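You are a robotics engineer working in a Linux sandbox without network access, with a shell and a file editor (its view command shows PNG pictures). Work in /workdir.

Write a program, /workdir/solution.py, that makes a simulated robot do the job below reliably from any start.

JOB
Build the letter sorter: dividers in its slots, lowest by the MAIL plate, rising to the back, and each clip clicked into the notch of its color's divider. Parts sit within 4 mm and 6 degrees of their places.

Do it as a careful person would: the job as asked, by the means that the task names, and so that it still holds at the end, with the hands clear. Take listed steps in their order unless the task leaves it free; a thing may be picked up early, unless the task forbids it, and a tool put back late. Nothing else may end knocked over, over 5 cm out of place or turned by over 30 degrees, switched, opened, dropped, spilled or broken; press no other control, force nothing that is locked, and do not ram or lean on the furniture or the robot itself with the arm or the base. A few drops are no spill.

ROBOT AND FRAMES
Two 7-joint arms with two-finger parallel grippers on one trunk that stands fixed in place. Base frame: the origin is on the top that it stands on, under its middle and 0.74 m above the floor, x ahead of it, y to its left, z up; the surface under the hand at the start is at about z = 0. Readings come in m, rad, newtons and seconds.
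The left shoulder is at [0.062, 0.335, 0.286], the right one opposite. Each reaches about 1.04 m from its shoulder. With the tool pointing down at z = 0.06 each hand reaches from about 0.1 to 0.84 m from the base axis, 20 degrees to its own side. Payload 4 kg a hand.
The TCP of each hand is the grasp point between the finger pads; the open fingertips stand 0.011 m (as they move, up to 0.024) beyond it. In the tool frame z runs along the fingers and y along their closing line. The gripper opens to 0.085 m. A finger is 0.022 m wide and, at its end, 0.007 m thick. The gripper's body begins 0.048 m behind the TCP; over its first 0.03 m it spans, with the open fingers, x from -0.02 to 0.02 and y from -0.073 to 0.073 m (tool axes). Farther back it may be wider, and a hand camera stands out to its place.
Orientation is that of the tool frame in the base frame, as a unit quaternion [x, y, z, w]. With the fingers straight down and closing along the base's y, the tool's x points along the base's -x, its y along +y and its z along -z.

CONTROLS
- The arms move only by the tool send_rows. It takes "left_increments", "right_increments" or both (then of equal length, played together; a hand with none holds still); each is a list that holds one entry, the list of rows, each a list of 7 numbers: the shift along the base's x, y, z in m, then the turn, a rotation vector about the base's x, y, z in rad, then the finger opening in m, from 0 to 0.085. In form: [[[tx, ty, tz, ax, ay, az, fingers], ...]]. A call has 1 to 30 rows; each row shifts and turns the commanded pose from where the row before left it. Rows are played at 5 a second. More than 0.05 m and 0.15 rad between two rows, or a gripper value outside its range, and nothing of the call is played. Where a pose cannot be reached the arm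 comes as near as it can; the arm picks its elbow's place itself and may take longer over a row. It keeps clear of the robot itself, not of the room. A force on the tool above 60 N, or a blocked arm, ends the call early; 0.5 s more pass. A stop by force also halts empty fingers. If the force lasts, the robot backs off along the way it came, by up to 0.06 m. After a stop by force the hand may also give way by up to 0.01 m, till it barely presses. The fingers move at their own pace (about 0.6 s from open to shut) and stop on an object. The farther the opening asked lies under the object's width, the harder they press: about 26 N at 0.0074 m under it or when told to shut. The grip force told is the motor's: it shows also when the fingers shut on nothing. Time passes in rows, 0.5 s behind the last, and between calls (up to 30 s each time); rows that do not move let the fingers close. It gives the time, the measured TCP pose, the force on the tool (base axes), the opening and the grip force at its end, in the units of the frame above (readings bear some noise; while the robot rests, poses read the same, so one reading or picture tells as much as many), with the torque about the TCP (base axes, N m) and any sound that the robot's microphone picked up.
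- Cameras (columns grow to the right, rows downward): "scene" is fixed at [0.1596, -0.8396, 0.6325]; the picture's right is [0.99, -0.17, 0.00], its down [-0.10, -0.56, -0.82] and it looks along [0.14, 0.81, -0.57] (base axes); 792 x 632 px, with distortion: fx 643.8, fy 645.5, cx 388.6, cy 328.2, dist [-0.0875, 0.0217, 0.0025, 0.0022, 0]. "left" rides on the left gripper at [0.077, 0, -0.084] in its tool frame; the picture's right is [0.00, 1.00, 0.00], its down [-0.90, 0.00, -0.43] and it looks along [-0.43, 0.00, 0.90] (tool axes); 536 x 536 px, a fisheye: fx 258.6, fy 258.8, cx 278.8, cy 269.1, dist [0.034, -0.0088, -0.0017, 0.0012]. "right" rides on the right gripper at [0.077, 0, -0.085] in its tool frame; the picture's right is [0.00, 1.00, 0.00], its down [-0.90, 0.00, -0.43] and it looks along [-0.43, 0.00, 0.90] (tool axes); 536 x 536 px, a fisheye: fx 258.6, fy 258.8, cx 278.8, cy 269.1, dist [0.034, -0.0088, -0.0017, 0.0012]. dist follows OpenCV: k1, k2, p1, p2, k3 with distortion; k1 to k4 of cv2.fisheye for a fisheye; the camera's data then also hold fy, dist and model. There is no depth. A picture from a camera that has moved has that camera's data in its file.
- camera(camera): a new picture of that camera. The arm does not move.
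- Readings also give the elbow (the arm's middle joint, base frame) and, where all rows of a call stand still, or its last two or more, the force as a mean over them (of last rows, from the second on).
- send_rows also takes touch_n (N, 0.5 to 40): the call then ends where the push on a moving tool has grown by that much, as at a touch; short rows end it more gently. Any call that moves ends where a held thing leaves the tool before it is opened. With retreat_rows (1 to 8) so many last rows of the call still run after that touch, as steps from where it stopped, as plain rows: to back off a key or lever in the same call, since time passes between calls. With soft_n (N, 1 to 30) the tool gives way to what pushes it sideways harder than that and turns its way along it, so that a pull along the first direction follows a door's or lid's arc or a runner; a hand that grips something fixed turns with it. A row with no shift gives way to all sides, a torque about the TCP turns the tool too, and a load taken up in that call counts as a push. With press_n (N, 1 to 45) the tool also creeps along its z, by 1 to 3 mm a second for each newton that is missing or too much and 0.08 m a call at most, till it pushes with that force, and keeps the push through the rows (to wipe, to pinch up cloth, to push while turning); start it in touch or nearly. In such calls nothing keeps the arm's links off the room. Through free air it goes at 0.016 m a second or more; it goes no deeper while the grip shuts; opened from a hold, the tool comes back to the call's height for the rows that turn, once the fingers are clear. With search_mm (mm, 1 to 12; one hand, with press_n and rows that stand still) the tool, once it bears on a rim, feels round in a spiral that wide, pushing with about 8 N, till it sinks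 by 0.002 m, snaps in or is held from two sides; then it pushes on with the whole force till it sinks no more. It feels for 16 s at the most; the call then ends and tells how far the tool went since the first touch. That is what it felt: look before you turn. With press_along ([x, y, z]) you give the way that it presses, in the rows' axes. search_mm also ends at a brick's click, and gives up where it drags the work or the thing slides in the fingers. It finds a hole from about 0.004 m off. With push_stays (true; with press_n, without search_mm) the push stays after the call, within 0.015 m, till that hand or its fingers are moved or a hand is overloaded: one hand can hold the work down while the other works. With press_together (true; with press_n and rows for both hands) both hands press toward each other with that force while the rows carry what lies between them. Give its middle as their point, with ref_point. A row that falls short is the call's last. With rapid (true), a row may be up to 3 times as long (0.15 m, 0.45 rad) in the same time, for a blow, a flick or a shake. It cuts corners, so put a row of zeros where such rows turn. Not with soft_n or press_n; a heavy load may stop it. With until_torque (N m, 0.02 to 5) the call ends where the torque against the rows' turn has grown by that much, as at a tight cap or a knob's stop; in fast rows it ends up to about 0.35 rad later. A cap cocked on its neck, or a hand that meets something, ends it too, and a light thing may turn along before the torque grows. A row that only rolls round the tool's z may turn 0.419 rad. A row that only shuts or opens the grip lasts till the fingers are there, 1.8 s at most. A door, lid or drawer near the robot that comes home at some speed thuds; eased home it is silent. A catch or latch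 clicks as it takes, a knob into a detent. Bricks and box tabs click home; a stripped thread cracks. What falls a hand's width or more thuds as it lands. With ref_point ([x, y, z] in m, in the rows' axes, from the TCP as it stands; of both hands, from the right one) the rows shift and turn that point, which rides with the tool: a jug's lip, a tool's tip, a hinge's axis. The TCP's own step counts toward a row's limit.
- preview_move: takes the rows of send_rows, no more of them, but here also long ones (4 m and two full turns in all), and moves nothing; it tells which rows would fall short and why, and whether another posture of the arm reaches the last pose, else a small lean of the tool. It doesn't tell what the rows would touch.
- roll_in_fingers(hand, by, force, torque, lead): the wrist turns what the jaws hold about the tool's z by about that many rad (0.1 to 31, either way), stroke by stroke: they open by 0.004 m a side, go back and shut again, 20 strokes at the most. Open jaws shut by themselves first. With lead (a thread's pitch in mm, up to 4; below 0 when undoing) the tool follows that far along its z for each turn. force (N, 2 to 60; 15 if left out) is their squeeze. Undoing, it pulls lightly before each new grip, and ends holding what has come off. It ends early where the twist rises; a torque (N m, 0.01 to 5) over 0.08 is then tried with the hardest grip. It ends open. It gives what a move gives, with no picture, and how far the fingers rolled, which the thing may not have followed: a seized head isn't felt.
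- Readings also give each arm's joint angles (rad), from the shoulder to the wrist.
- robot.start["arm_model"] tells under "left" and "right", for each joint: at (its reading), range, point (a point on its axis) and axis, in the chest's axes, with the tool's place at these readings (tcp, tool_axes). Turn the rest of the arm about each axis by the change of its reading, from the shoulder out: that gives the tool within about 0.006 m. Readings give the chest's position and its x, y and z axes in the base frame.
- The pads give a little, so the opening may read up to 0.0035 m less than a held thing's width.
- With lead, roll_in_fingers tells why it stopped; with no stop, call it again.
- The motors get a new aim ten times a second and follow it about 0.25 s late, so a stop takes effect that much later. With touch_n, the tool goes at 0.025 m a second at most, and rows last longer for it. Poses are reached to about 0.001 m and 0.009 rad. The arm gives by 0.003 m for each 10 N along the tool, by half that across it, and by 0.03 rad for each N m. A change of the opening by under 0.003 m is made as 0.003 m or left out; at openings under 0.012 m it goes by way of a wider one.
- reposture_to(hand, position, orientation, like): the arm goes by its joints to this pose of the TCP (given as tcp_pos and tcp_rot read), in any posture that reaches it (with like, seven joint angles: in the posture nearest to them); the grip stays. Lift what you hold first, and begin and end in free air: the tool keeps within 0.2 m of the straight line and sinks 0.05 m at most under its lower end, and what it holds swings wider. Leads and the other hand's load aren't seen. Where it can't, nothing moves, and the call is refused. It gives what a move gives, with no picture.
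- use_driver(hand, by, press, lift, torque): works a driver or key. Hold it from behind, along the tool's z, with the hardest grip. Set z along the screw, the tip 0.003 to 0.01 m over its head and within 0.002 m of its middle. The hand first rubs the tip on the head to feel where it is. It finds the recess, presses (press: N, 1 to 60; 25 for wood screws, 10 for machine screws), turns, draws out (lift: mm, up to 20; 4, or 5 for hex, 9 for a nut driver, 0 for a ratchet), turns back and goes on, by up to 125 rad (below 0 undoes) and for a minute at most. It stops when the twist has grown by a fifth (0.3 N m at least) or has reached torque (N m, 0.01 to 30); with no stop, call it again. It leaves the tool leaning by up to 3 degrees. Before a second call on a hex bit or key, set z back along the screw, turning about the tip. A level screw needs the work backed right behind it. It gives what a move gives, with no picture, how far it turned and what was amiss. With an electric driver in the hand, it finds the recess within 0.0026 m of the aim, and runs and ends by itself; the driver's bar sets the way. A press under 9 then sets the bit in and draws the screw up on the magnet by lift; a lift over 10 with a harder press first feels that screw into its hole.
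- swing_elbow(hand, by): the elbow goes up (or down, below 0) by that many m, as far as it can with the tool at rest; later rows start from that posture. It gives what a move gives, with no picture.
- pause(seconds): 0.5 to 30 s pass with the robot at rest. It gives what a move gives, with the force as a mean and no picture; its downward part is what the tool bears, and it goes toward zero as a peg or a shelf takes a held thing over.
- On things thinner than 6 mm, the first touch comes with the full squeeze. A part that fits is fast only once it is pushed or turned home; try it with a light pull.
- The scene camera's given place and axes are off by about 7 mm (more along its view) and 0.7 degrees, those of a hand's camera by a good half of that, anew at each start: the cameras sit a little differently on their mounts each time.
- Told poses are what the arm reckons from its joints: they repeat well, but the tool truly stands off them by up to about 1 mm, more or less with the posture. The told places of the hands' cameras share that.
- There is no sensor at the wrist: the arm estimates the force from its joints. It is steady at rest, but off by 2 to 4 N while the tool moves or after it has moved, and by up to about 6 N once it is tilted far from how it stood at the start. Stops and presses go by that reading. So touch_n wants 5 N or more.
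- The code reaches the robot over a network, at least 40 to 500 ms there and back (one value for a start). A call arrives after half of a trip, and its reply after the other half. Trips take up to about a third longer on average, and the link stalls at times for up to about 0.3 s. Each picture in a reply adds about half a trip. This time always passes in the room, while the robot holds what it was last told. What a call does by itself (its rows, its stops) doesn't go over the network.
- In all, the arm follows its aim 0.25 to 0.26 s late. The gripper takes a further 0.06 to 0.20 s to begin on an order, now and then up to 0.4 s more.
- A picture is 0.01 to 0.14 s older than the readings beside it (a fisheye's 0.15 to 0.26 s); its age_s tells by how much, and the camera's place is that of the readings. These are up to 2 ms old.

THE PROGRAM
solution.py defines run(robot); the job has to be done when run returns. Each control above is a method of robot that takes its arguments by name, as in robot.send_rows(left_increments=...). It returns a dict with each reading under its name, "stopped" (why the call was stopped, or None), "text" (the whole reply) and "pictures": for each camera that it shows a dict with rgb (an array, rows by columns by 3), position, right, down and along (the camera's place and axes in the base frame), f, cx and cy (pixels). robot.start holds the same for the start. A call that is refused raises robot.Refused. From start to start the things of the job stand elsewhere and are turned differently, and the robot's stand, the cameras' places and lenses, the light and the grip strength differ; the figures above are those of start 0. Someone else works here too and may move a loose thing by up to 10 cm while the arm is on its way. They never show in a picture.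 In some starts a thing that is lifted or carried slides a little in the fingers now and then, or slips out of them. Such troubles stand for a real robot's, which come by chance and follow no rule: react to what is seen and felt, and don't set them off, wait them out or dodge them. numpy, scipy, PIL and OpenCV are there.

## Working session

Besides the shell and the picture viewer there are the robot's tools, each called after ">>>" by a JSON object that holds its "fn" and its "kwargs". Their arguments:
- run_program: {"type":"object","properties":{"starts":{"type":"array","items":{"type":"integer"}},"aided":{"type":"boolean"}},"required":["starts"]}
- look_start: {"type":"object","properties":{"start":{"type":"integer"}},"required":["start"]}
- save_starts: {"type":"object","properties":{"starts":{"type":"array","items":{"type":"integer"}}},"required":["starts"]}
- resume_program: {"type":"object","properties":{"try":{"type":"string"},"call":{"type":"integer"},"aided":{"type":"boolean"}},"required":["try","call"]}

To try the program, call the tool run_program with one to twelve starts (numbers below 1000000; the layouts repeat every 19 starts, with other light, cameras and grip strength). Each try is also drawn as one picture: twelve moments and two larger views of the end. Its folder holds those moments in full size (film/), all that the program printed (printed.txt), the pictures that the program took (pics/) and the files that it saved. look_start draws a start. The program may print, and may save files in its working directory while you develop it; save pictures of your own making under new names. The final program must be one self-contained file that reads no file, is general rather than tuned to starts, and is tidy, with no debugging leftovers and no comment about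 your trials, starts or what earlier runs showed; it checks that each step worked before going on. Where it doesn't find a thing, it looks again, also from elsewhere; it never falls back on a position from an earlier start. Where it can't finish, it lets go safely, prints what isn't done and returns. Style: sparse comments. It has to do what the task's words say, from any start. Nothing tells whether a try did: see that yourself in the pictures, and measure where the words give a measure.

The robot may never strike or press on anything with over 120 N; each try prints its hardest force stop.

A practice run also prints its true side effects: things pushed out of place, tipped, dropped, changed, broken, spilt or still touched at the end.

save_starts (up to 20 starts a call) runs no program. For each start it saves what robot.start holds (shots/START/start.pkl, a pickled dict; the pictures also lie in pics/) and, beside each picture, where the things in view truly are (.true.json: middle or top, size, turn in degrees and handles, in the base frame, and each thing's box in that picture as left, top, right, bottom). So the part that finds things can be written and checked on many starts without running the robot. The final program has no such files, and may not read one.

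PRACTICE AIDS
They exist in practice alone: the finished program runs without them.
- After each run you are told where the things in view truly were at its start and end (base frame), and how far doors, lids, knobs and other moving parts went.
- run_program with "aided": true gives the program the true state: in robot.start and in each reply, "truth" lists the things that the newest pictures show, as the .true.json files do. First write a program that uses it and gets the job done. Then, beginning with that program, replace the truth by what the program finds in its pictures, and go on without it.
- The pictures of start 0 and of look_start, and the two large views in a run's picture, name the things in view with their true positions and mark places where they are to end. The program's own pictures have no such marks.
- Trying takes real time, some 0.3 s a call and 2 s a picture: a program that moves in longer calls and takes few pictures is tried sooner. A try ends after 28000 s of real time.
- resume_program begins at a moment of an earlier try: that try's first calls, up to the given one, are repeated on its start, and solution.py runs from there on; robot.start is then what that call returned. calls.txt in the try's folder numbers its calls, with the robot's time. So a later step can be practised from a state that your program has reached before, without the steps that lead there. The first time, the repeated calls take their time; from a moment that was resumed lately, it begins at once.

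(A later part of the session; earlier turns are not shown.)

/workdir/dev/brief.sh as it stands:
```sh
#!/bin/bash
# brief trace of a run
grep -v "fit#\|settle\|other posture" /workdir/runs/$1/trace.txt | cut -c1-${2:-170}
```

>>> {"fn": "run_program", "kwargs": {"starts": [24,25,26,27,28,29]}}

```text
start 24: the program ran to its end; ended at 1408 s after 638 calls; force stops 0; side effects: none; picture: runs/022_start24/film.png
truly, at the start (base frame, m): red striped divider middle [0.217, -0.17, 0.038], turned -90.0 degrees; yellow striped divider middle [0.206, 0.261, 0.046], turned -86.0 degrees; green striped divider middle [0.266, 0.266, 0.054], turned -86.0 degrees; blue striped divider middle [0.277, -0.17, 0.062], turned -90.0 degrees; red label clip middle [0.339, -0.232, 0.007], turned -162.0 degrees; yellow label clip middle [0.263, -0.408, 0.007], turned 98.0 degrees; green label clip middle [0.355, -0.372, 0.007], turned -152.0 degrees; blue label clip middle [0.315, -0.303, 0.007], turned -140.0 degrees; teal marker cap middle [0.447, -0.378, 0.117], turned -164.0 degrees; button of the rear black pen middle [0.467, -0.384, 0.121], slid to -0.0 (shut 0.0, open 0.006); green highlighter cap middle [0.411, -0.395, 0.107], turned -163.0 degrees; button of the front black pen middle [0.402, -0.429, 0.127], slid to -0.0 (shut 0.0, open 0.006); button of the blue pen middle [0.473, -0.424, 0.121], slid to -0.0 (shut 0.0, open 0.006); button of the side black pen middle [0.447, -0.447, 0.12], slid to -0.0 (shut 0.0, open 0.006); folded reminder middle [0.608, 0.11, 0.025], turned -1.0 degrees; water bill envelope middle [0.596, 0.105, 0.021], turned 1.0 degrees
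truly, at the end (base frame, m): red striped divider middle [0.22, 0.04, 0.042], turned -90.0 degrees; yellow striped divider middle [0.248, 0.04, 0.05], turned -90.0 degrees; green striped divider middle [0.276, 0.04, 0.058], turned -90.0 degrees; blue striped divider middle [0.304, 0.04, 0.066], turned -90.0 degrees; red label clip middle [0.22, 0.04, 0.069], turned 90.0 degrees; yellow label clip middle [0.248, 0.04, 0.085], turned -90.0 degrees; green label clip middle [0.276, 0.04, 0.101], turned -90.0 degrees; blue label clip middle [0.304, 0.04, 0.117], turned -90.0 degrees; near louvred closet door middle [0.595, 0.679, 0.281], turned to -0.0 degrees (shut 0.0, open 75.0); rose quartz stone middle [0.399, 0.457, 0.063], turned -85.0 degrees; button of the front black pen middle [0.402, -0.429, 0.127], slid to -0.0 (shut 0.0, open 0.006); button of the side black pen middle [0.447, -0.447, 0.12], slid to -0.0 (shut 0.0, open 0.006); dried starfish middle [0.334, 0.544, 0.043], turned -42.0 degrees; navy box lid middle [0.326, 0.516, 0.019], turned -92.0 degrees; button of the blue pen middle [0.473, -0.424, 0.121], slid to -0.0 (shut 0.0, open 0.006); green highlighter cap middle [0.411, -0.395, 0.107], turned -163.0 degrees
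truly, parts that move: button of the rear black pen slides from 0 (shut) to 6 (open) mm: -0 at the start, -0 to -0 on the way, -0 at the end; button of the front black pen slides from 0 (shut) to 6 (open) mm: -0 at the start, -0 to -0 on the way, -0 at the end; button of the blue pen slides from 0 (shut) to 6 (open) mm: -0 at the start, -0 to -0 on the way, -0 at the end; button of the side black pen slides from 0 (shut) to 6 (open) mm: -0 at the start, -0 to -0 on the way, -0 at the end; near louvred closet door turns from 0 (shut) to 75 (open) degrees: -0 at the start, -0 to -0 on the way, -0 at the end
Looking again: the yellow clip is not where it was.
The letter sorter is built.
cpu 118.449845798

start 25: the program ran to its end; ended at 1217 s after 548 calls; force stops 0; side effects: none; picture: runs/022_start25/film.png
truly, at the start (base frame, m): red striped divider middle [0.205, -0.066, 0.038], turned -86.0 degrees; yellow striped divider middle [0.215, 0.355, 0.046], turned -90.0 degrees; green striped divider middle [0.275, 0.355, 0.054], turned -90.0 degrees; blue striped divider middle [0.265, -0.062, 0.062], turned -86.0 degrees; red label clip middle [0.312, -0.186, 0.007], turned -151.0 degrees; yellow label clip middle [0.334, -0.399, 0.007], turned 60.0 degrees; green label clip middle [0.21, -0.309, 0.007], turned 0.0 degrees; blue label clip middle [0.23, -0.238, 0.007], turned -35.0 degrees; button of the rear black pen middle [0.467, -0.284, 0.121], slid to -0.0 (shut 0.0, open 0.006); teal marker cap middle [0.447, -0.278, 0.117], turned -164.0 degrees; button of the blue pen middle [0.473, -0.324, 0.121], slid to -0.0 (shut 0.0, open 0.006); green highlighter cap middle [0.411, -0.295, 0.107], turned -163.0 degrees; button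 of the front black pen middle [0.402, -0.329, 0.127], slid to -0.0 (shut 0.0, open 0.006); button of the side black pen middle [0.447, -0.347, 0.12], slid to -0.0 (shut 0.0, open 0.006); black pen middle [0.447, -0.314, 0.06], turned 144.0 degrees; black pen middle [0.419, -0.304, 0.063], turned 170.0 degrees
truly, at the end (base frame, m): red striped divider middle [0.22, 0.14, 0.042], turned -90.0 degrees; yellow striped divider middle [0.248, 0.139, 0.05], turned -90.0 degrees; green striped divider middle [0.276, 0.139, 0.058], turned -90.0 degrees; blue striped divider middle [0.304, 0.139, 0.066], turned -90.0 degrees; red label clip middle [0.22, 0.14, 0.069], turned 90.0 degrees; yellow label clip middle [0.248, 0.139, 0.085], turned 90.0 degrees; green label clip middle [0.276, 0.139, 0.101], turned 90.0 degrees; blue label clip middle [0.304, 0.139, 0.117], turned 90.0 degrees; rose quartz stone middle [0.399, 0.557, 0.063], turned -85.0 degrees; near louvred closet door middle [0.595, 0.779, 0.281], turned to -0.0 degrees (shut 0.0, open 75.0); note sheet middle [0.38, 0.387, 0.0], its own corners [[0.331, 0.463, 0.0], [0.291, 0.371, 0.0], [0.428, 0.311, 0.0], [0.469, 0.402, 0.0]], 100% lying open; navy box lid middle [0.326, 0.616, 0.019], turned -92.0 degrees; dried starfish middle [0.334, 0.644, 0.043], turned -42.0 degrees; button of the side black pen middle [0.447, -0.347, 0.12], slid to -0.0 (shut 0.0, open 0.006); labelled envelope middle [0.517, 0.577, 0.001], turned -99.0 degrees; button of the front black pen middle [0.402, -0.329, 0.127], slid to -0.0 (shut 0.0, open 0.006)
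truly, parts that move: button of the rear black pen slides from 0 (shut) to 6 (open) mm: -0 at the start, -0 to -0 on the way, -0 at the end; button of the blue pen slides from 0 (shut) to 6 (open) mm: -0 at the start, -0 to -0 on the way, -0 at the end; button of the front black pen slides from 0 (shut) to 6 (open) mm: -0 at the start, -0 to -0 on the way, -0 at the end; button of the side black pen slides from 0 (shut) to 6 (open) mm: -0 at the start, -0 to -0 on the way, -0 at the end; near louvred closet door turns from 0 (shut) to 75 (open) degrees: -0 at the start, -0 to -0 on the way, -0 at the end
The letter sorter is built.
cpu 100.036239619

start 26: the program ran to its end; ended at 1322 s after 640 calls; force stops 0; side effects: none; picture: runs/022_start26/film.png
truly, at the start (base frame, m): red striped divider middle [0.163, -0.037, 0.038], turned -90.0 degrees; yellow striped divider middle [0.163, 0.393, 0.046], turned -92.0 degrees; green striped divider middle [0.222, 0.391, 0.054], turned -92.0 degrees; blue striped divider middle [0.223, -0.037, 0.062], turned -90.0 degrees; red label clip middle [0.28, -0.073, 0.007], turned 16.0 degrees; yellow label clip middle [0.176, -0.203, 0.007], turned 178.0 degrees; green label clip middle [0.28, -0.141, 0.007], turned 89.0 degrees; blue label clip middle [0.206, -0.156, 0.007], turned -176.0 degrees; teal marker cap middle [0.397, -0.228, 0.117], turned -164.0 degrees; button of the rear black pen middle [0.417, -0.234, 0.121], slid to -0.0 (shut 0.0, open 0.006); green highlighter cap middle [0.361, -0.245, 0.107], turned -163.0 degrees; button of the front black pen middle [0.352, -0.279, 0.127], slid to -0.0 (shut 0.0, open 0.006); button of the blue pen middle [0.423, -0.274, 0.121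], slid to -0.0 (shut 0.0, open 0.006); button of the side black pen middle [0.397, -0.297, 0.12], slid to -0.0 (shut 0.0, open 0.006); black pen middle [0.369, -0.254, 0.063], turned 170.0 degrees; bank notice envelope middle [0.491, -0.008, 0.02], turned 179.0 degrees
truly, at the end (base frame, m): red striped divider middle [0.17, 0.197, 0.042], turned -90.0 degrees; yellow striped divider middle [0.198, 0.197, 0.05], turned 90.0 degrees; green striped divider middle [0.225, 0.196, 0.058], turned -90.0 degrees; blue striped divider middle [0.254, 0.197, 0.066], turned -91.0 degrees; red label clip middle [0.17, 0.197, 0.069], turned -91.0 degrees; yellow label clip middle [0.198, 0.197, 0.085], turned -91.0 degrees; green label clip middle [0.225, 0.196, 0.101], turned 89.0 degrees; blue label clip middle [0.254, 0.197, 0.117], turned 89.0 degrees; rose quartz stone middle [0.348, 0.607, 0.063], turned -85.0 degrees; note sheet middle [0.33, 0.437, 0.0], its own corners [[0.281, 0.513, 0.0], [0.241, 0.421, 0.0], [0.378, 0.361, 0.0], [0.419, 0.453, 0.0]], 100% lying open; near louvred closet door middle [0.545, 0.829, 0.281], turned to -0.0 degrees (shut 0.0, open 75.0); paper shredder middle [0.185, -0.9, 0.173], turned -90.0 degrees; shredder switch middle [0.11, -0.883, 0.352], slid to 0.0 (shut 0.0, open 0.036); phone bill envelope middle [0.559, 0.296, 0.017], turned -3.0 degrees; labelled envelope middle [0.467, 0.627, 0.001], turned -99.0 degrees; rent notice envelope middle [0.557, 0.284, 0.015], turned 0.0 degrees
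truly, parts that move: button of the rear black pen slides from 0 (shut) to 6 (open) mm: -0 at the start, -0 to -0 on the way, -0 at the end; button of the front black pen slides from 0 (shut) to 6 (open) mm: -0 at the start, -0 to -0 on the way, -0 at the end; button of the blue pen slides from 0 (shut) to 6 (open) mm: -0 at the start, -0 to -0 on the way, -0 at the end; button of the side black pen slides from 0 (shut) to 6 (open) mm: -0 at the start, -0 to -0 on the way, -0 at the end; near louvred closet door turns from 0 (shut) to 75 (open) degrees: -0 at the start, -0 to -0 on the way, -0 at the end; closet side desk drawer slides from 0 (shut) to 300 (open) mm: 0 at the start, 0 to 0 on the way, 0 at the end; shredder switch slides from 0 (shut) to 36 (open) mm: 0 at the start, 0 to 0 on the way, 0 at the end
Looking again: the red clip is not where it was.
The letter sorter is built.
cpu 136.952307618

start 27: the program ran to its end; ended at 2319 s after 955 calls; force stops 0; side effects: none; picture: runs/022_start27/film.png
truly, at the start (base frame, m): red striped divider middle [0.198, -0.172, 0.038], turned -72.0 degrees; yellow striped divider middle [0.162, 0.262, 0.046], turned -87.0 degrees; green striped divider middle [0.222, 0.266, 0.054], turned -87.0 degrees; blue striped divider middle [0.255, -0.154, 0.062], turned -72.0 degrees; red label clip middle [0.275, -0.352, 0.007], turned -162.0 degrees; yellow label clip middle [0.209, -0.486, 0.007], turned 175.0 degrees; green label clip middle [0.26, -0.43, 0.007], turned 63.0 degrees; blue label clip middle [0.175, -0.294, 0.007], turned -92.0 degrees; button of the blue pen middle [0.423, -0.424, 0.121], slid to -0.0 (shut 0.0, open 0.006); button of the side black pen middle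 [0.397, -0.447, 0.12], slid to -0.0 (shut 0.0, open 0.006); button of the rear black pen middle [0.417, -0.384, 0.121], slid to -0.0 (shut 0.0, open 0.006); button of the front black pen middle [0.352, -0.429, 0.127], slid to -0.0 (shut 0.0, open 0.006); teal marker cap middle [0.397, -0.378, 0.117], turned -164.0 degrees; green highlighter cap middle [0.361, -0.395, 0.107], turned -163.0 degrees; blue pen middle [0.387, -0.422, 0.061], turned 152.0 degrees; black pen middle [0.397, -0.414, 0.06], turned 144.0 degrees
truly, at the end (base frame, m): red striped divider middle [0.17, 0.04, 0.042], turned -90.0 degrees; yellow striped divider middle [0.198, 0.04, 0.05], turned 90.0 degrees; green striped divider middle [0.226, 0.039, 0.058], turned -90.0 degrees; blue striped divider middle [0.254, 0.039, 0.066], turned -90.0 degrees; red label clip middle [0.17, 0.04, 0.069], turned 90.0 degrees; yellow label clip middle [0.198, 0.04, 0.085], turned -90.0 degrees; green label clip middle [0.226, 0.039, 0.101], turned -90.0 degrees; blue label clip middle [0.254, 0.039, 0.117], turned -89.0 degrees; near louvred closet door middle [0.545, 0.679, 0.281], turned to -0.0 degrees (shut 0.0, open 75.0); rose quartz stone middle [0.349, 0.457, 0.063], turned -85.0 degrees; button of the side black pen middle [0.397, -0.447, 0.12], slid to -0.0 (shut 0.0, open 0.006); button of the front black pen middle [0.352, -0.429, 0.127], slid to -0.0 (shut 0.0, open 0.006); button of the blue pen middle [0.423, -0.424, 0.121], slid to -0.0 (shut 0.0, open 0.006); dried starfish middle [0.284, 0.544, 0.043], turned -42.0 degrees; labelled envelope middle [0.467, 0.477, 0.001], turned -99.0 degrees; navy box lid middle [0.276, 0.516, 0.019], turned -92.0 degrees
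truly, parts that move: button of the blue pen slides from 0 (shut) to 6 (open) mm: -0 at the start, -0 to -0 on the way, -0 at the end; button of the side black pen slides from 0 (shut) to 6 (open) mm: -0 at the start, -0 to -0 on the way, -0 at the end; button of the rear black pen slides from 0 (shut) to 6 (open) mm: -0 at the start, -0 to -0 on the way, -0 at the end; button of the front black pen slides from 0 (shut) to 6 (open) mm: -0 at the start, -0 to -0 on the way, -0 at the end; near louvred closet door turns from 0 (shut) to 75 (open) degrees: -0 at the start, -0 to -0 on the way, -0 at the end; top pages of the notebook turns from 0 (shut) to 178 (open) degrees: -0 at the start, -0 to -0 on the way, -0 at the end
Looking again: not all dividers are to be seen.
Looking again: not all dividers are to be seen.
Looking again: the red clip is not where it was.
Looking again: the red divider is not to be seen.
Looking again: the red divider is not to be seen.
Looking again: the red divider is not to be seen.
Looking again: the red divider is not to be seen.
Looking again: the red divider is not to be seen.
Looking again: the red divider is not to be seen.
Looking again: the red divider is not to be seen.
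Looking again: the red divider is not to be seen.
Looking again: the red divider is not to be seen.
Looking again: the red divider is not to be seen.
Looking again: the red divider is not to be seen.
Not done: the red divider is not in its slot; the red clip is not clicked on.
cpu 440.015687337

start 28: the program ran to its end; ended at 4583 s after 1724 calls; force stops 0; side effects: none; picture: runs/022_start28/film.png
truly, at the start (base frame, m): red striped divider middle [0.264, -0.111, 0.038], turned -85.0 degrees; yellow striped divider middle [0.215, 0.305, 0.046], turned -90.0 degrees; green striped divider middle [0.275, 0.305, 0.054], turned -90.0 degrees; blue striped divider middle [0.324, -0.105, 0.062], turned -85.0 degrees; red label clip middle [0.351, -0.299, 0.007], turned 33.0 degrees; yellow label clip middle [0.287, -0.262, 0.013], turned -107.0 degrees; green label clip middle [0.251, -0.326, 0.007], turned -11.0 degrees; blue label clip middle [0.226, -0.27, 0.013], turned -100.0 degrees; button of the rear black pen middle [0.467, -0.334, 0.121], slid to -0.0 (shut 0.0, open 0.006); teal marker cap middle [0.447, -0.328, 0.117], turned -164.0 degrees; button of the blue pen middle [0.473, -0.374, 0.121], slid to -0.0 (shut 0.0, open 0.006); button of the front black pen middle [0.402, -0.379, 0.127], slid to -0.0 (shut 0.0, open 0.006); green highlighter cap middle [0.411, -0.345, 0.107], turned -163.0 degrees; button of the side black pen middle [0.447, -0.397, 0.12], slid to -0.0 (shut 0.0, open 0.006); black pen middle [0.419, -0.354, 0.063], turned 170.0 degrees; black pen middle [0.447, -0.364, 0.06], turned 144.0 degrees
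truly, at the end (base frame, m): red striped divider middle [0.221, 0.09, 0.042], turned -90.0 degrees; yellow striped divider middle [0.249, 0.09, 0.05], turned -90.0 degrees; green striped divider middle [0.277, 0.09, 0.058], turned -91.0 degrees; blue striped divider middle [0.305, 0.089, 0.066], turned -90.0 degrees; red label clip middle [0.221, 0.09, 0.069], turned -90.0 degrees; yellow label clip middle [0.249, 0.09, 0.085], turned -91.0 degrees; green label clip middle [0.277, 0.09, 0.101], turned 89.0 degrees; blue label clip middle [0.305, 0.089, 0.117], turned -90.0 degrees; rose quartz stone middle [0.399, 0.507, 0.063], turned -85.0 degrees; near louvred closet door middle [0.595, 0.729, 0.281], turned to -0.0 degrees (shut 0.0, open 75.0); dried starfish middle [0.334, 0.594, 0.043], turned -42.0 degrees; navy box lid middle [0.326, 0.566, 0.019], turned -92.0 degrees; button of the side black pen middle [0.447, -0.397, 0.12], slid to -0.0 (shut 0.0, open 0.006); button of the front black pen middle [0.402, -0.379, 0.127], slid to -0.0 (shut 0.0, open 0.006); button of the blue pen middle [0.473, -0.374, 0.121], slid to -0.0 (shut 0.0, open 0.006); note sheet middle [0.38, 0.337, 0.0], its own corners [[0.331, 0.413, 0.0], [0.291, 0.321, 0.0], [0.428, 0.261, 0.0], [0.469, 0.352, 0.0]], 100% lying open
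truly, parts that move: button of the rear black pen slides from 0 (shut) to 6 (open) mm: -0 at the start, -0 to -0 on the way, -0 at the end; button of the blue pen slides from 0 (shut) to 6 (open) mm: -0 at the start, -0 to -0 on the way, -0 at the end; button of the front black pen slides from 0 (shut) to 6 (open) mm: -0 at the start, -0 to -0 on the way, -0 at the end; button of the side black pen slides from 0 (shut) to 6 (open) mm: -0 at the start, -0 to -0 on the way, -0 at the end; near louvred closet door turns from 0 (shut) to 75 (open) degrees: -0 at the start, -0 to -0 on the way, -0 at the end
Looking again: the green clip is not to be seen.
Looking again: the green clip is not to be seen.
Looking again: the green clip is not to be seen.
Looking again: the green clip is not to be seen.
Looking again: the green clip is not to be seen.
Looking again: the green clip is not to be seen.
Looking again: the red clip is not to be seen.
Looking again: the red divider is not to be seen.
Looking again: the red divider is not to be seen.
Looking again: the red divider is not to be seen.
Looking again: the red divider is not to be seen.
Looking again: the red divider is not to be seen.
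Looking again: the red divider is not to be seen.
Looking again: the red divider is not to be seen.
Looking again: the red divider is not to be seen.
Looking again: the red divider is not to be seen.
Looking again: the red divider is not to be seen.
Not done: the red divider is not in its slot; the red clip is not clicked on; the green clip is not clicked on.
cpu 772.661479954

start 29: the program ran to its end; ended at 2963 s after 1131 calls; force stops 0; side effects: ls clip blue on the floor; picture: runs/022_start29/film.png
truly, at the start (base frame, m): red striped divider middle [0.236, -0.073, 0.038], turned -69.0 degrees; yellow striped divider middle [0.212, 0.35, 0.046], turned -91.0 degrees; green striped divider middle [0.272, 0.349, 0.054], turned -91.0 degrees; blue striped divider middle [0.292, -0.051, 0.062], turned -69.0 degrees; red label clip middle [0.319, -0.2, 0.007], turned -42.0 degrees; yellow label clip middle [0.295, -0.298, 0.007], turned -36.0 degrees; green label clip middle [0.224, -0.331, 0.007], turned 79.0 degrees; blue label clip middle [0.223, -0.211, 0.007], turned 29.0 degrees; button of the rear black pen middle [0.467, -0.284, 0.121], slid to -0.0 (shut 0.0, open 0.006); teal marker cap middle [0.447, -0.278, 0.117], turned -164.0 degrees; button of the blue pen middle [0.473, -0.324, 0.121], slid to -0.0 (shut 0.0, open 0.006); green highlighter cap middle [0.411, -0.295, 0.107], turned -163.0 degrees; button of the front black pen middle [0.402, -0.329, 0.127], slid to -0.0 (shut 0.0, open 0.006); button of the side black pen middle [0.447, -0.347, 0.12], slid to -0.0 (shut 0.0, open 0.006); black pen middle [0.447, -0.314, 0.06], turned 144.0 degrees; black pen middle [0.419, -0.304, 0.063], turned 170.0 degrees
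truly, at the end (base frame, m): red striped divider middle [0.22, 0.14, 0.042], turned -90.0 degrees; yellow striped divider middle [0.248, 0.14, 0.05], turned -90.0 degrees; green striped divider middle [0.276, 0.14, 0.058], turned -90.0 degrees; blue striped divider middle [0.304, 0.14, 0.066], turned -90.0 degrees; red label clip middle [0.22, 0.14, 0.069], turned 90.0 degrees; yellow label clip middle [0.248, 0.14, 0.085], turned -90.0 degrees; green label clip middle [0.276, 0.14, 0.101], turned 90.0 degrees; blue label clip middle [-0.847, 0.022, -0.733], turned 86.0 degrees; rose quartz stone middle [0.399, 0.557, 0.063], turned -85.0 degrees; near louvred closet door middle [0.595, 0.779, 0.281], turned to -0.0 degrees (shut 0.0, open 75.0); note sheet middle [0.38, 0.387, 0.0], its own corners [[0.331, 0.463, 0.0], [0.291, 0.371, 0.0], [0.428, 0.311, 0.0], [0.469, 0.402, 0.0]], 100% lying open; navy box lid middle [0.326, 0.616, 0.019], turned -92.0 degrees; dried starfish middle [0.334, 0.644, 0.043], turned -42.0 degrees; button of the side black pen middle [0.447, -0.347, 0.12], slid to -0.0 (shut 0.0, open 0.006); labelled envelope middle [0.517, 0.577, 0.001], turned -99.0 degrees; button of the front black pen middle [0.402, -0.329, 0.127], slid to -0.0 (shut 0.0, open 0.006)
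truly, parts that move: button of the rear black pen slides from 0 (shut) to 6 (open) mm: -0 at the start, -0 to -0 on the way, -0 at the end; button of the blue pen slides from 0 (shut) to 6 (open) mm: -0 at the start, -0 to -0 on the way, -0 at the end; button of the front black pen slides from 0 (shut) to 6 (open) mm: -0 at the start, -0 to -0 on the way, -0 at the end; button of the side black pen slides from 0 (shut) to 6 (open) mm: -0 at the start, -0 to -0 on the way, -0 at the end; near louvred closet door turns from 0 (shut) to 75 (open) degrees: -0 at the start, -0 to -0 on the way, -0 at the end
Looking again: the red clip slipped out of the fingers.
Looking again: the yellow clip slipped out of the fingers.
Looking again: the blue clip slipped out of the fingers.
Looking again: no hand can reach the green clip.
Looking again: the blue clip is not to be seen.
Looking again: the blue clip is not to be seen.
Looking again: no hand can reach the green clip.
Looking again: the blue clip is not to be seen.
Looking again: the blue clip is not to be seen.
Looking again: the blue clip is not to be seen.
Looking again: the blue clip is not to be seen.
Looking again: the green clip is not where it was.
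Looking again: the red clip is not to be seen.
Looking again: the red divider is not to be seen.
Looking again: the red divider is not to be seen.
Looking again: the red divider is not to be seen.
Looking again: the red divider is not to be seen.
Looking again: the red divider is not to be seen.
Not done: the red divider is not in its slot; the red clip is not clicked on; the green clip is not clicked on; the blue clip is not clicked on.
cpu 526.753979675
```

```bash
cd /workdir; dev/brief.sh 022_start29 200 | head -150
```

```text
   144 calibrated views..16 [[2.37, 5.12, 3.5, -0.6, -0.08, 0.07], [1.62, -1.43, 7.2, -0.21, -0.18, -0.05]] [-1.  0. -0.]
   144 surveyed cpu 37 views..16 corr [[2.4, 5.1, 3.5, -0.6, -0.1, 0.1], [1.6, -1.4, 7.2, -0.2, -0.2, -0.1]]
        base  [261.  139.6  -0.2] yaw -90.0 up [0. 0. 1.] []
        red divider 0.065 [235.  -73.2  70.8] yaw 110.7 up [ 0. -0.  1.] []
        yellow divider 0.081 [212.2 349.7  86.9] yaw 88.8 up [-0.  0.  1.] []
        green divider 0.097 [271.9 348.2 102.6] yaw 88.8 up [0. 0. 1.] []
        blue divider 0.113 [290.8 -51.6 118.2] yaw 110.6 up [-0. -0.  1.] []
        red clip  [ 318.8 -201.1    7. ] yaw 137.6 up [ 0. -1. -0.] []
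        yellow clip  [ 294.5 -298.1    7.2] yaw 144.5 up [ 0. -1.  0.] []
        green clip  [ 223.9 -331.8    7.3] yaw 79.1 up [0. 1. 0.] []
        blue clip  [ 222.2 -211.4    7.1] yaw 28.7 up [-0.  1. -0.] []
   144 seat_divider red divider
       plans 100 cpu 0.8 [(0.67, 'right', [0.0, 0.0, 3.0], 0, [0.22, 0.14, 0.07])]
       grip right 0.0039 22.4 [1.7, -0.3, -0.9]
   199 insert right red divider
       no look left [0.46 0.18 0.19]
       held [-0.4, 0.0, 6.5, -0.0, -179.8, -0.0] corr [1.09, 5.13, 3.49, -0.6, 0.19, 0.28]
       feel 16.7 of 23.0 off [-0.1, 0.1, 0.2] 
       in slot True
   230 seat_divider yellow divider
       plans 93 cpu 1.1 [(0.36, 'right', [-5.0, 0.0, -5.0], 12, [0.25, 0.14, 0.09])]
       grip right 0.0039 22.1 [-0.3, -0.7, -0.6]
   260 insert right yellow divider
       no look left [0.46 0.18 0.19]
       held [6.0, -0.0, -3.8, 179.0, 0.0, 18.9] corr [1.29, 5.13, 3.49, -0.6, 0.14, 0.29]
       feel 17.4 of 23.0 off [-0.0, -0.1, 0.1] 
       in slot True
   292 seat_divider green divider
       plans 187 cpu 1.8 [(0.36, 'right', [-5.0, 0.0, -5.0], 12, [0.28, 0.14, 0.11])]
       grip right 0.0039 22.4 [0.1, 0.4, 0.1]
   318 insert right green divider
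       no look left [0.46 0.18 0.19]
       held [6.3, 0.0, -5.1, 179.0, -0.0, 19.3] corr [1.29, 5.13, 3.49, -0.6, 0.15, 0.27]
       feel 16.6 of 23.0 off [-0.1, 0.0, 0.9] 
       in slot True
   353 seat_divider blue divider
       plans 363 cpu 2.1 [(0.13, 'left', [0.0, 0.0, -5.0], 0, [0.3, 0.14, 0.12])]
       grip left 0.0039 22.5 [-1.6, -3.4, 0.5]
   387 insert left blue divider
       no look right [0.46 0.1  0.19]
       no look right [0.47 0.04 0.2 ]
       held [0.9, -0.0, -5.3, 0.0, 179.9, -0.0] corr [-0.1, -1.44, 7.19, -0.21, 0.25, -0.1]
       feel 4.3 of 23.0 off [0.3, -0.2, 12.9] 
       search 13.3 off [-1.2, 0.2, -0.4]  it sank and bears again, or is held from two sides; the commanded pose is now the measured one
       in slot True
   427 back_off 
   497 surveyed cpu 16 views..53 corr [[1.3, 5.1, 3.5, -0.6, 0.1, 0.3], [-0.1, -1.4, 7.2, -0.2, 0.2, -0.1]]
        base  [261.4 139.4   0.3] yaw -90.0 up [-0.  0.  1.] ['red divider', 'yellow divider', 'green divider', 'blue divider']
        red divider 0.065 [219.2 139.3  74.3] yaw 89.9 up [ 0. -0.  1.] []
        yellow divider 0.081 [247.8 139.2  90.3] yaw 89.9 up [0. 0. 1.] []
        green divider 0.097 [275.4 139.3 106.4] yaw 90.0 up [ 0. -0.  1.] []
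        blue divider 0.113 [303.3 139.3 122.3] yaw 89.9 up [ 0. -0.  1.] []
        red clip  [ 319.2 -201.3    6.1] yaw 137.3 up [ 0. -1. -0.] []
        yellow clip  [ 294.7 -298.7    6.8] yaw 144.7 up [-0. -1.  0.] []
        green clip  [ 223.9 -332.4    7. ] yaw 78.9 up [ 0.  1. -0.] []
        blue clip  [ 222.5 -211.7    6. ] yaw 29.2 up [-0.  1. -0.] []
   497 mount_clip red clip red divider
       plans 0 cpu 0.1 []
       plans 27 cpu 1.3 [(2.05, 'left', [0.0, -19.0, 0.0], 0, [0.16, -0.14, 0.01])]
       grip left 0.0402 25.9 [-2.7, -0.1, -1.5]
   544 set_down left
       SLIP at 556.8 red clip tcp [ 165. -139.  162.] from [ 319. -201.   24.] stopped in row 2 (left hand): the held thing left the tool; the commanded pose is now the measured one ['heard: thud']
Looking again: the red clip slipped out of the fingers.
   557 back_off 
   649 surveyed cpu 16 views..64 corr [[1.3, 5.1, 3.5, -0.6, 0.1, 0.3], [-0.1, -1.4, 7.2, -0.2, 0.2, -0.1]]
        base  [261.5 139.6   0.3] yaw -90.0 up [0. 0. 1.] ['red divider', 'yellow divider', 'green divider', 'blue divider']
        red divider 0.065 [219.5 139.6  74.3] yaw 89.9 up [-0. -0.  1.] []
        yellow divider 0.081 [247.5 139.6  90.3] yaw 89.9 up [-0.  0.  1.] []
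        green divider 0.097 [275.4 139.7 106.4] yaw 90.0 up [-0. -0.  1.] []
        blue divider 0.113 [303.3 139.8 122.4] yaw 90.0 up [-0.  0.  1.] []
        red clip  [ 106.4 -134.8    7.2] yaw 62.4 up [-0.  1.  0.] []
        yellow clip  [ 294.3 -298.3    6.9] yaw 144.4 up [-0. -1. -0.] []
        green clip  [ 223.3 -332.     6.2] yaw 79.5 up [-0.  1.  0.] []
        blue clip  [ 222.3 -211.2    6.2] yaw 29.2 up [ 0.  1. -0.] []
   649 mount_clip red clip red divider
       plans 7 cpu 0.7 [(0.46, 'left', [0.0, 20.0, 14.0], 38, [0.37, -0.19, 0.01])]
       grip left 0.0402 25.9 [-0.3, -0.7, -1.6]
   693 set_down left
       feel 38.9 of 45.0  
       plans 20 cpu 0.1 [(0.11, 'right', [0.0, 0.0, 23.0], 0, [0.22, 0.14, 0.07])]
       grip right 0.0137 25.3 [1.2, -0.2, -0.9]
   750 click_on right red clip red divider
       held [-0.2, -0.0, 25.2, -180.0, 0.0, -0.6] corr [1.05, 5.13, 3.49, -0.6, 0.2, 0.28]
       feel 19.2 of 21.0 off [0.0, 0.4, 0.3] 
       press True off [-0.1, 0.5, -1.2] [-1.1, -6.2, 16.7]
       press True off [-0.1, 0.5, -1.2] [-1.1, -6.2, 16.7]
   772 mount_clip yellow clip yellow divider
       plans 0 cpu 0.0 []
       plans 18 cpu 1.0 [(2.05, 'left', [0.0, -19.0, 0.0], 0, [0.33, -0.2, 0.01])]
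       grip left 0.0402 25.8 [-2.4, -2.3, -0.9]
   811 set_down left
       feel 36.0 of 45.0  
       plans 8 cpu 0.5 [(0.57, 'right', [0.0, -19.0, 15.0], 45, [0.29, -0.22, 0.01])]
       grip right 0.0402 25.5 [0.7, -1.7, -0.8]
   870 set_down right
       feel 35.8 of 45.0  snap
       plans 12 cpu 0.1 [(0.39, 'left', [0.0, 0.0, 23.0], 0, [0.25, 0.14, 0.09])]
       grip left 0.0137 26.3 [-3.6, 1.0, -1.9]
   928 click_on left yellow clip yellow divider
       SLIP at 930.0 yellow clip tcp [ 304. -199.  197.] from [ 295. -225.   36.] stopped (left hand): the held thing left the tool; the commanded pose is now the measured one ['heard: thud']
Looking again: the yellow clip slipped out of the fingers.
   930 back_off 
  1003 surveyed cpu 11 views..85 corr [[1.0, 5.1, 3.5, -0.6, 0.2, 0.3], [-0.1, -1.4, 7.2, -0.2, 0.2, -0.1]]
        base  [261.6 139.2   0.8] yaw -89.9 up [-0.  0.  1.] ['red divider', 'yellow divider', 'green divider', 'blue divider']
        red divider 0.065 [219.7 139.1  74.8] yaw 89.9 up [ 0. -0.  1.] ['red clip']
        yellow divider 0.081 [247.9 139.   90.8] yaw 90.0 up [ 0. -0.  1.] []
        green divider 0.097 [275.5 139.2 106.8] yaw 90.1 up [0. 0. 1.] []
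        blue divider 0.113 [303.3 139.3 122.8] yaw 90.0 up [ 0. -0.  1.] []
        red clip  [219.5 139.1  68. ] yaw 90.1 up [0. 0. 1.] []
        yellow clip  [ 294.7 -173.9    5.5] yaw 163.0 up [ 0.  1. -0.] []
        green clip  [ 223.7 -332.2    6.5] yaw 78.5 up [0. 1. 0.] []
        blue clip  [ 222.3 -211.1    5.9] yaw 28.9 up [-0.  1. -0.] []
  1003 mount_clip yellow clip yellow divider
       plans 6 cpu 0.4 [(2.33, 'right', [0.0, 20.0, 14.0], 38, [0.3, -0.26, 0.01])]
       plans 32 cpu 1.2 [(3.0, 'left', [0.0, 19.0, 0.0], 0, [0.16, -0.14, 0.01])]
       grip right 0.0402 26.1 [2.1, -0.4, 2.0]
  1042 set_down right
       feel 37.7 of 45.0  snap
       plans 10 cpu 0.1 [(0.29, 'left', [0.0, 0.0, 23.0], 0, [0.25, 0.14, 0.09])]
       grip left 0.0137 25.6 [-0.5, -1.0, -1.8]
  1107 click_on left yellow clip yellow divider
       held [-0.4, -0.0, 24.0, 0.0, -179.9, -0.0] corr [-0.14, -1.44, 7.19, -0.21, 0.26, -0.1]
       feel 17.7 of 21.0 off [0.1, 0.3, 2.8] 
       press True off [-0.6, 0.1, -0.8] [-0.9, 3.2, 15.5]
       press True off [-0.6, 0.1, -0.8] [-0.9, 3.2, 15.5]
  1131 mount_clip green clip green divider
       plans 1 cpu 0.2 [(2.54, 'right', [0.0, 19.0, 15.0], 45, [0.3, -0.26, 0.01])]
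       plans 11 cpu 0.7 [(2.22, 'left', [6.0, 22.0, 0.0], 15, [0.3, -0.26, 0.01])]
       grip left 0.025 25.5 [-4.2, -0.6, -1.2]
  1160 set_down left
       feel 35.0 of 45.0  snap
       plans 8 cpu 0.5 [(0.58, 'right', [0.0, 19.0, 15.0], 45, [0.3, -0.26, 0.01])]
       grip right 0.0402 26.1 [1.2, -2.1, 0.6]
  1219 set_down right
       feel 29.5 of 45.0  snap
       plans 10 cpu 0.1 [(0.26, 'left', [0.0, 0.0, 23.0], 0, [0.28, 0.14, 0.1])]
       grip left 0.0137 25.6 [-2.4, -0.9, -0.8]
  1274 click_on left green clip green divider
       held [0.3, 0.0, 23.7, -0.0, 178.9, -0.0] corr [-0.15, -1.44, 7.19, -0.21, 0.26, -0.09]
       feel 14.5 of 21.0 off [0.4, -0.2, 5.2] 
       press True off [-0.4, 0.5, 1.5] [-2.8, 3.1, 15.6]
       press True off [-0.4, 0.5, 1.5] [-2.8, 3.1, 15.6]
  1296 mount_clip blue clip blue divider
       plans 4 cpu 0.5 [(0.53, 'right', [0.0, 18.0, 16.0], 52, [0.16, -0.14, 0.01])]
       grip right 0.0402 26.2 [0.1, 0.7, -1.0]
  1330 set_down right
       SLIP at 1335.3 blue clip tcp [ 187. -155.  321.] from [ 230. -224.   23.] stopped (right hand): the held thing left the tool; the commanded pose is now the measured one ['heard: thud']
Looking again: the blue clip slipped out of the fingers.
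  1335 back_off 
  1426 surveyed cpu 23 views..110 corr [[1.0, 5.1, 3.5, -0.6, 0.2, 0.3], [-0.2, -1.4, 7.2, -0.2, 0.3, -0.1]]
```

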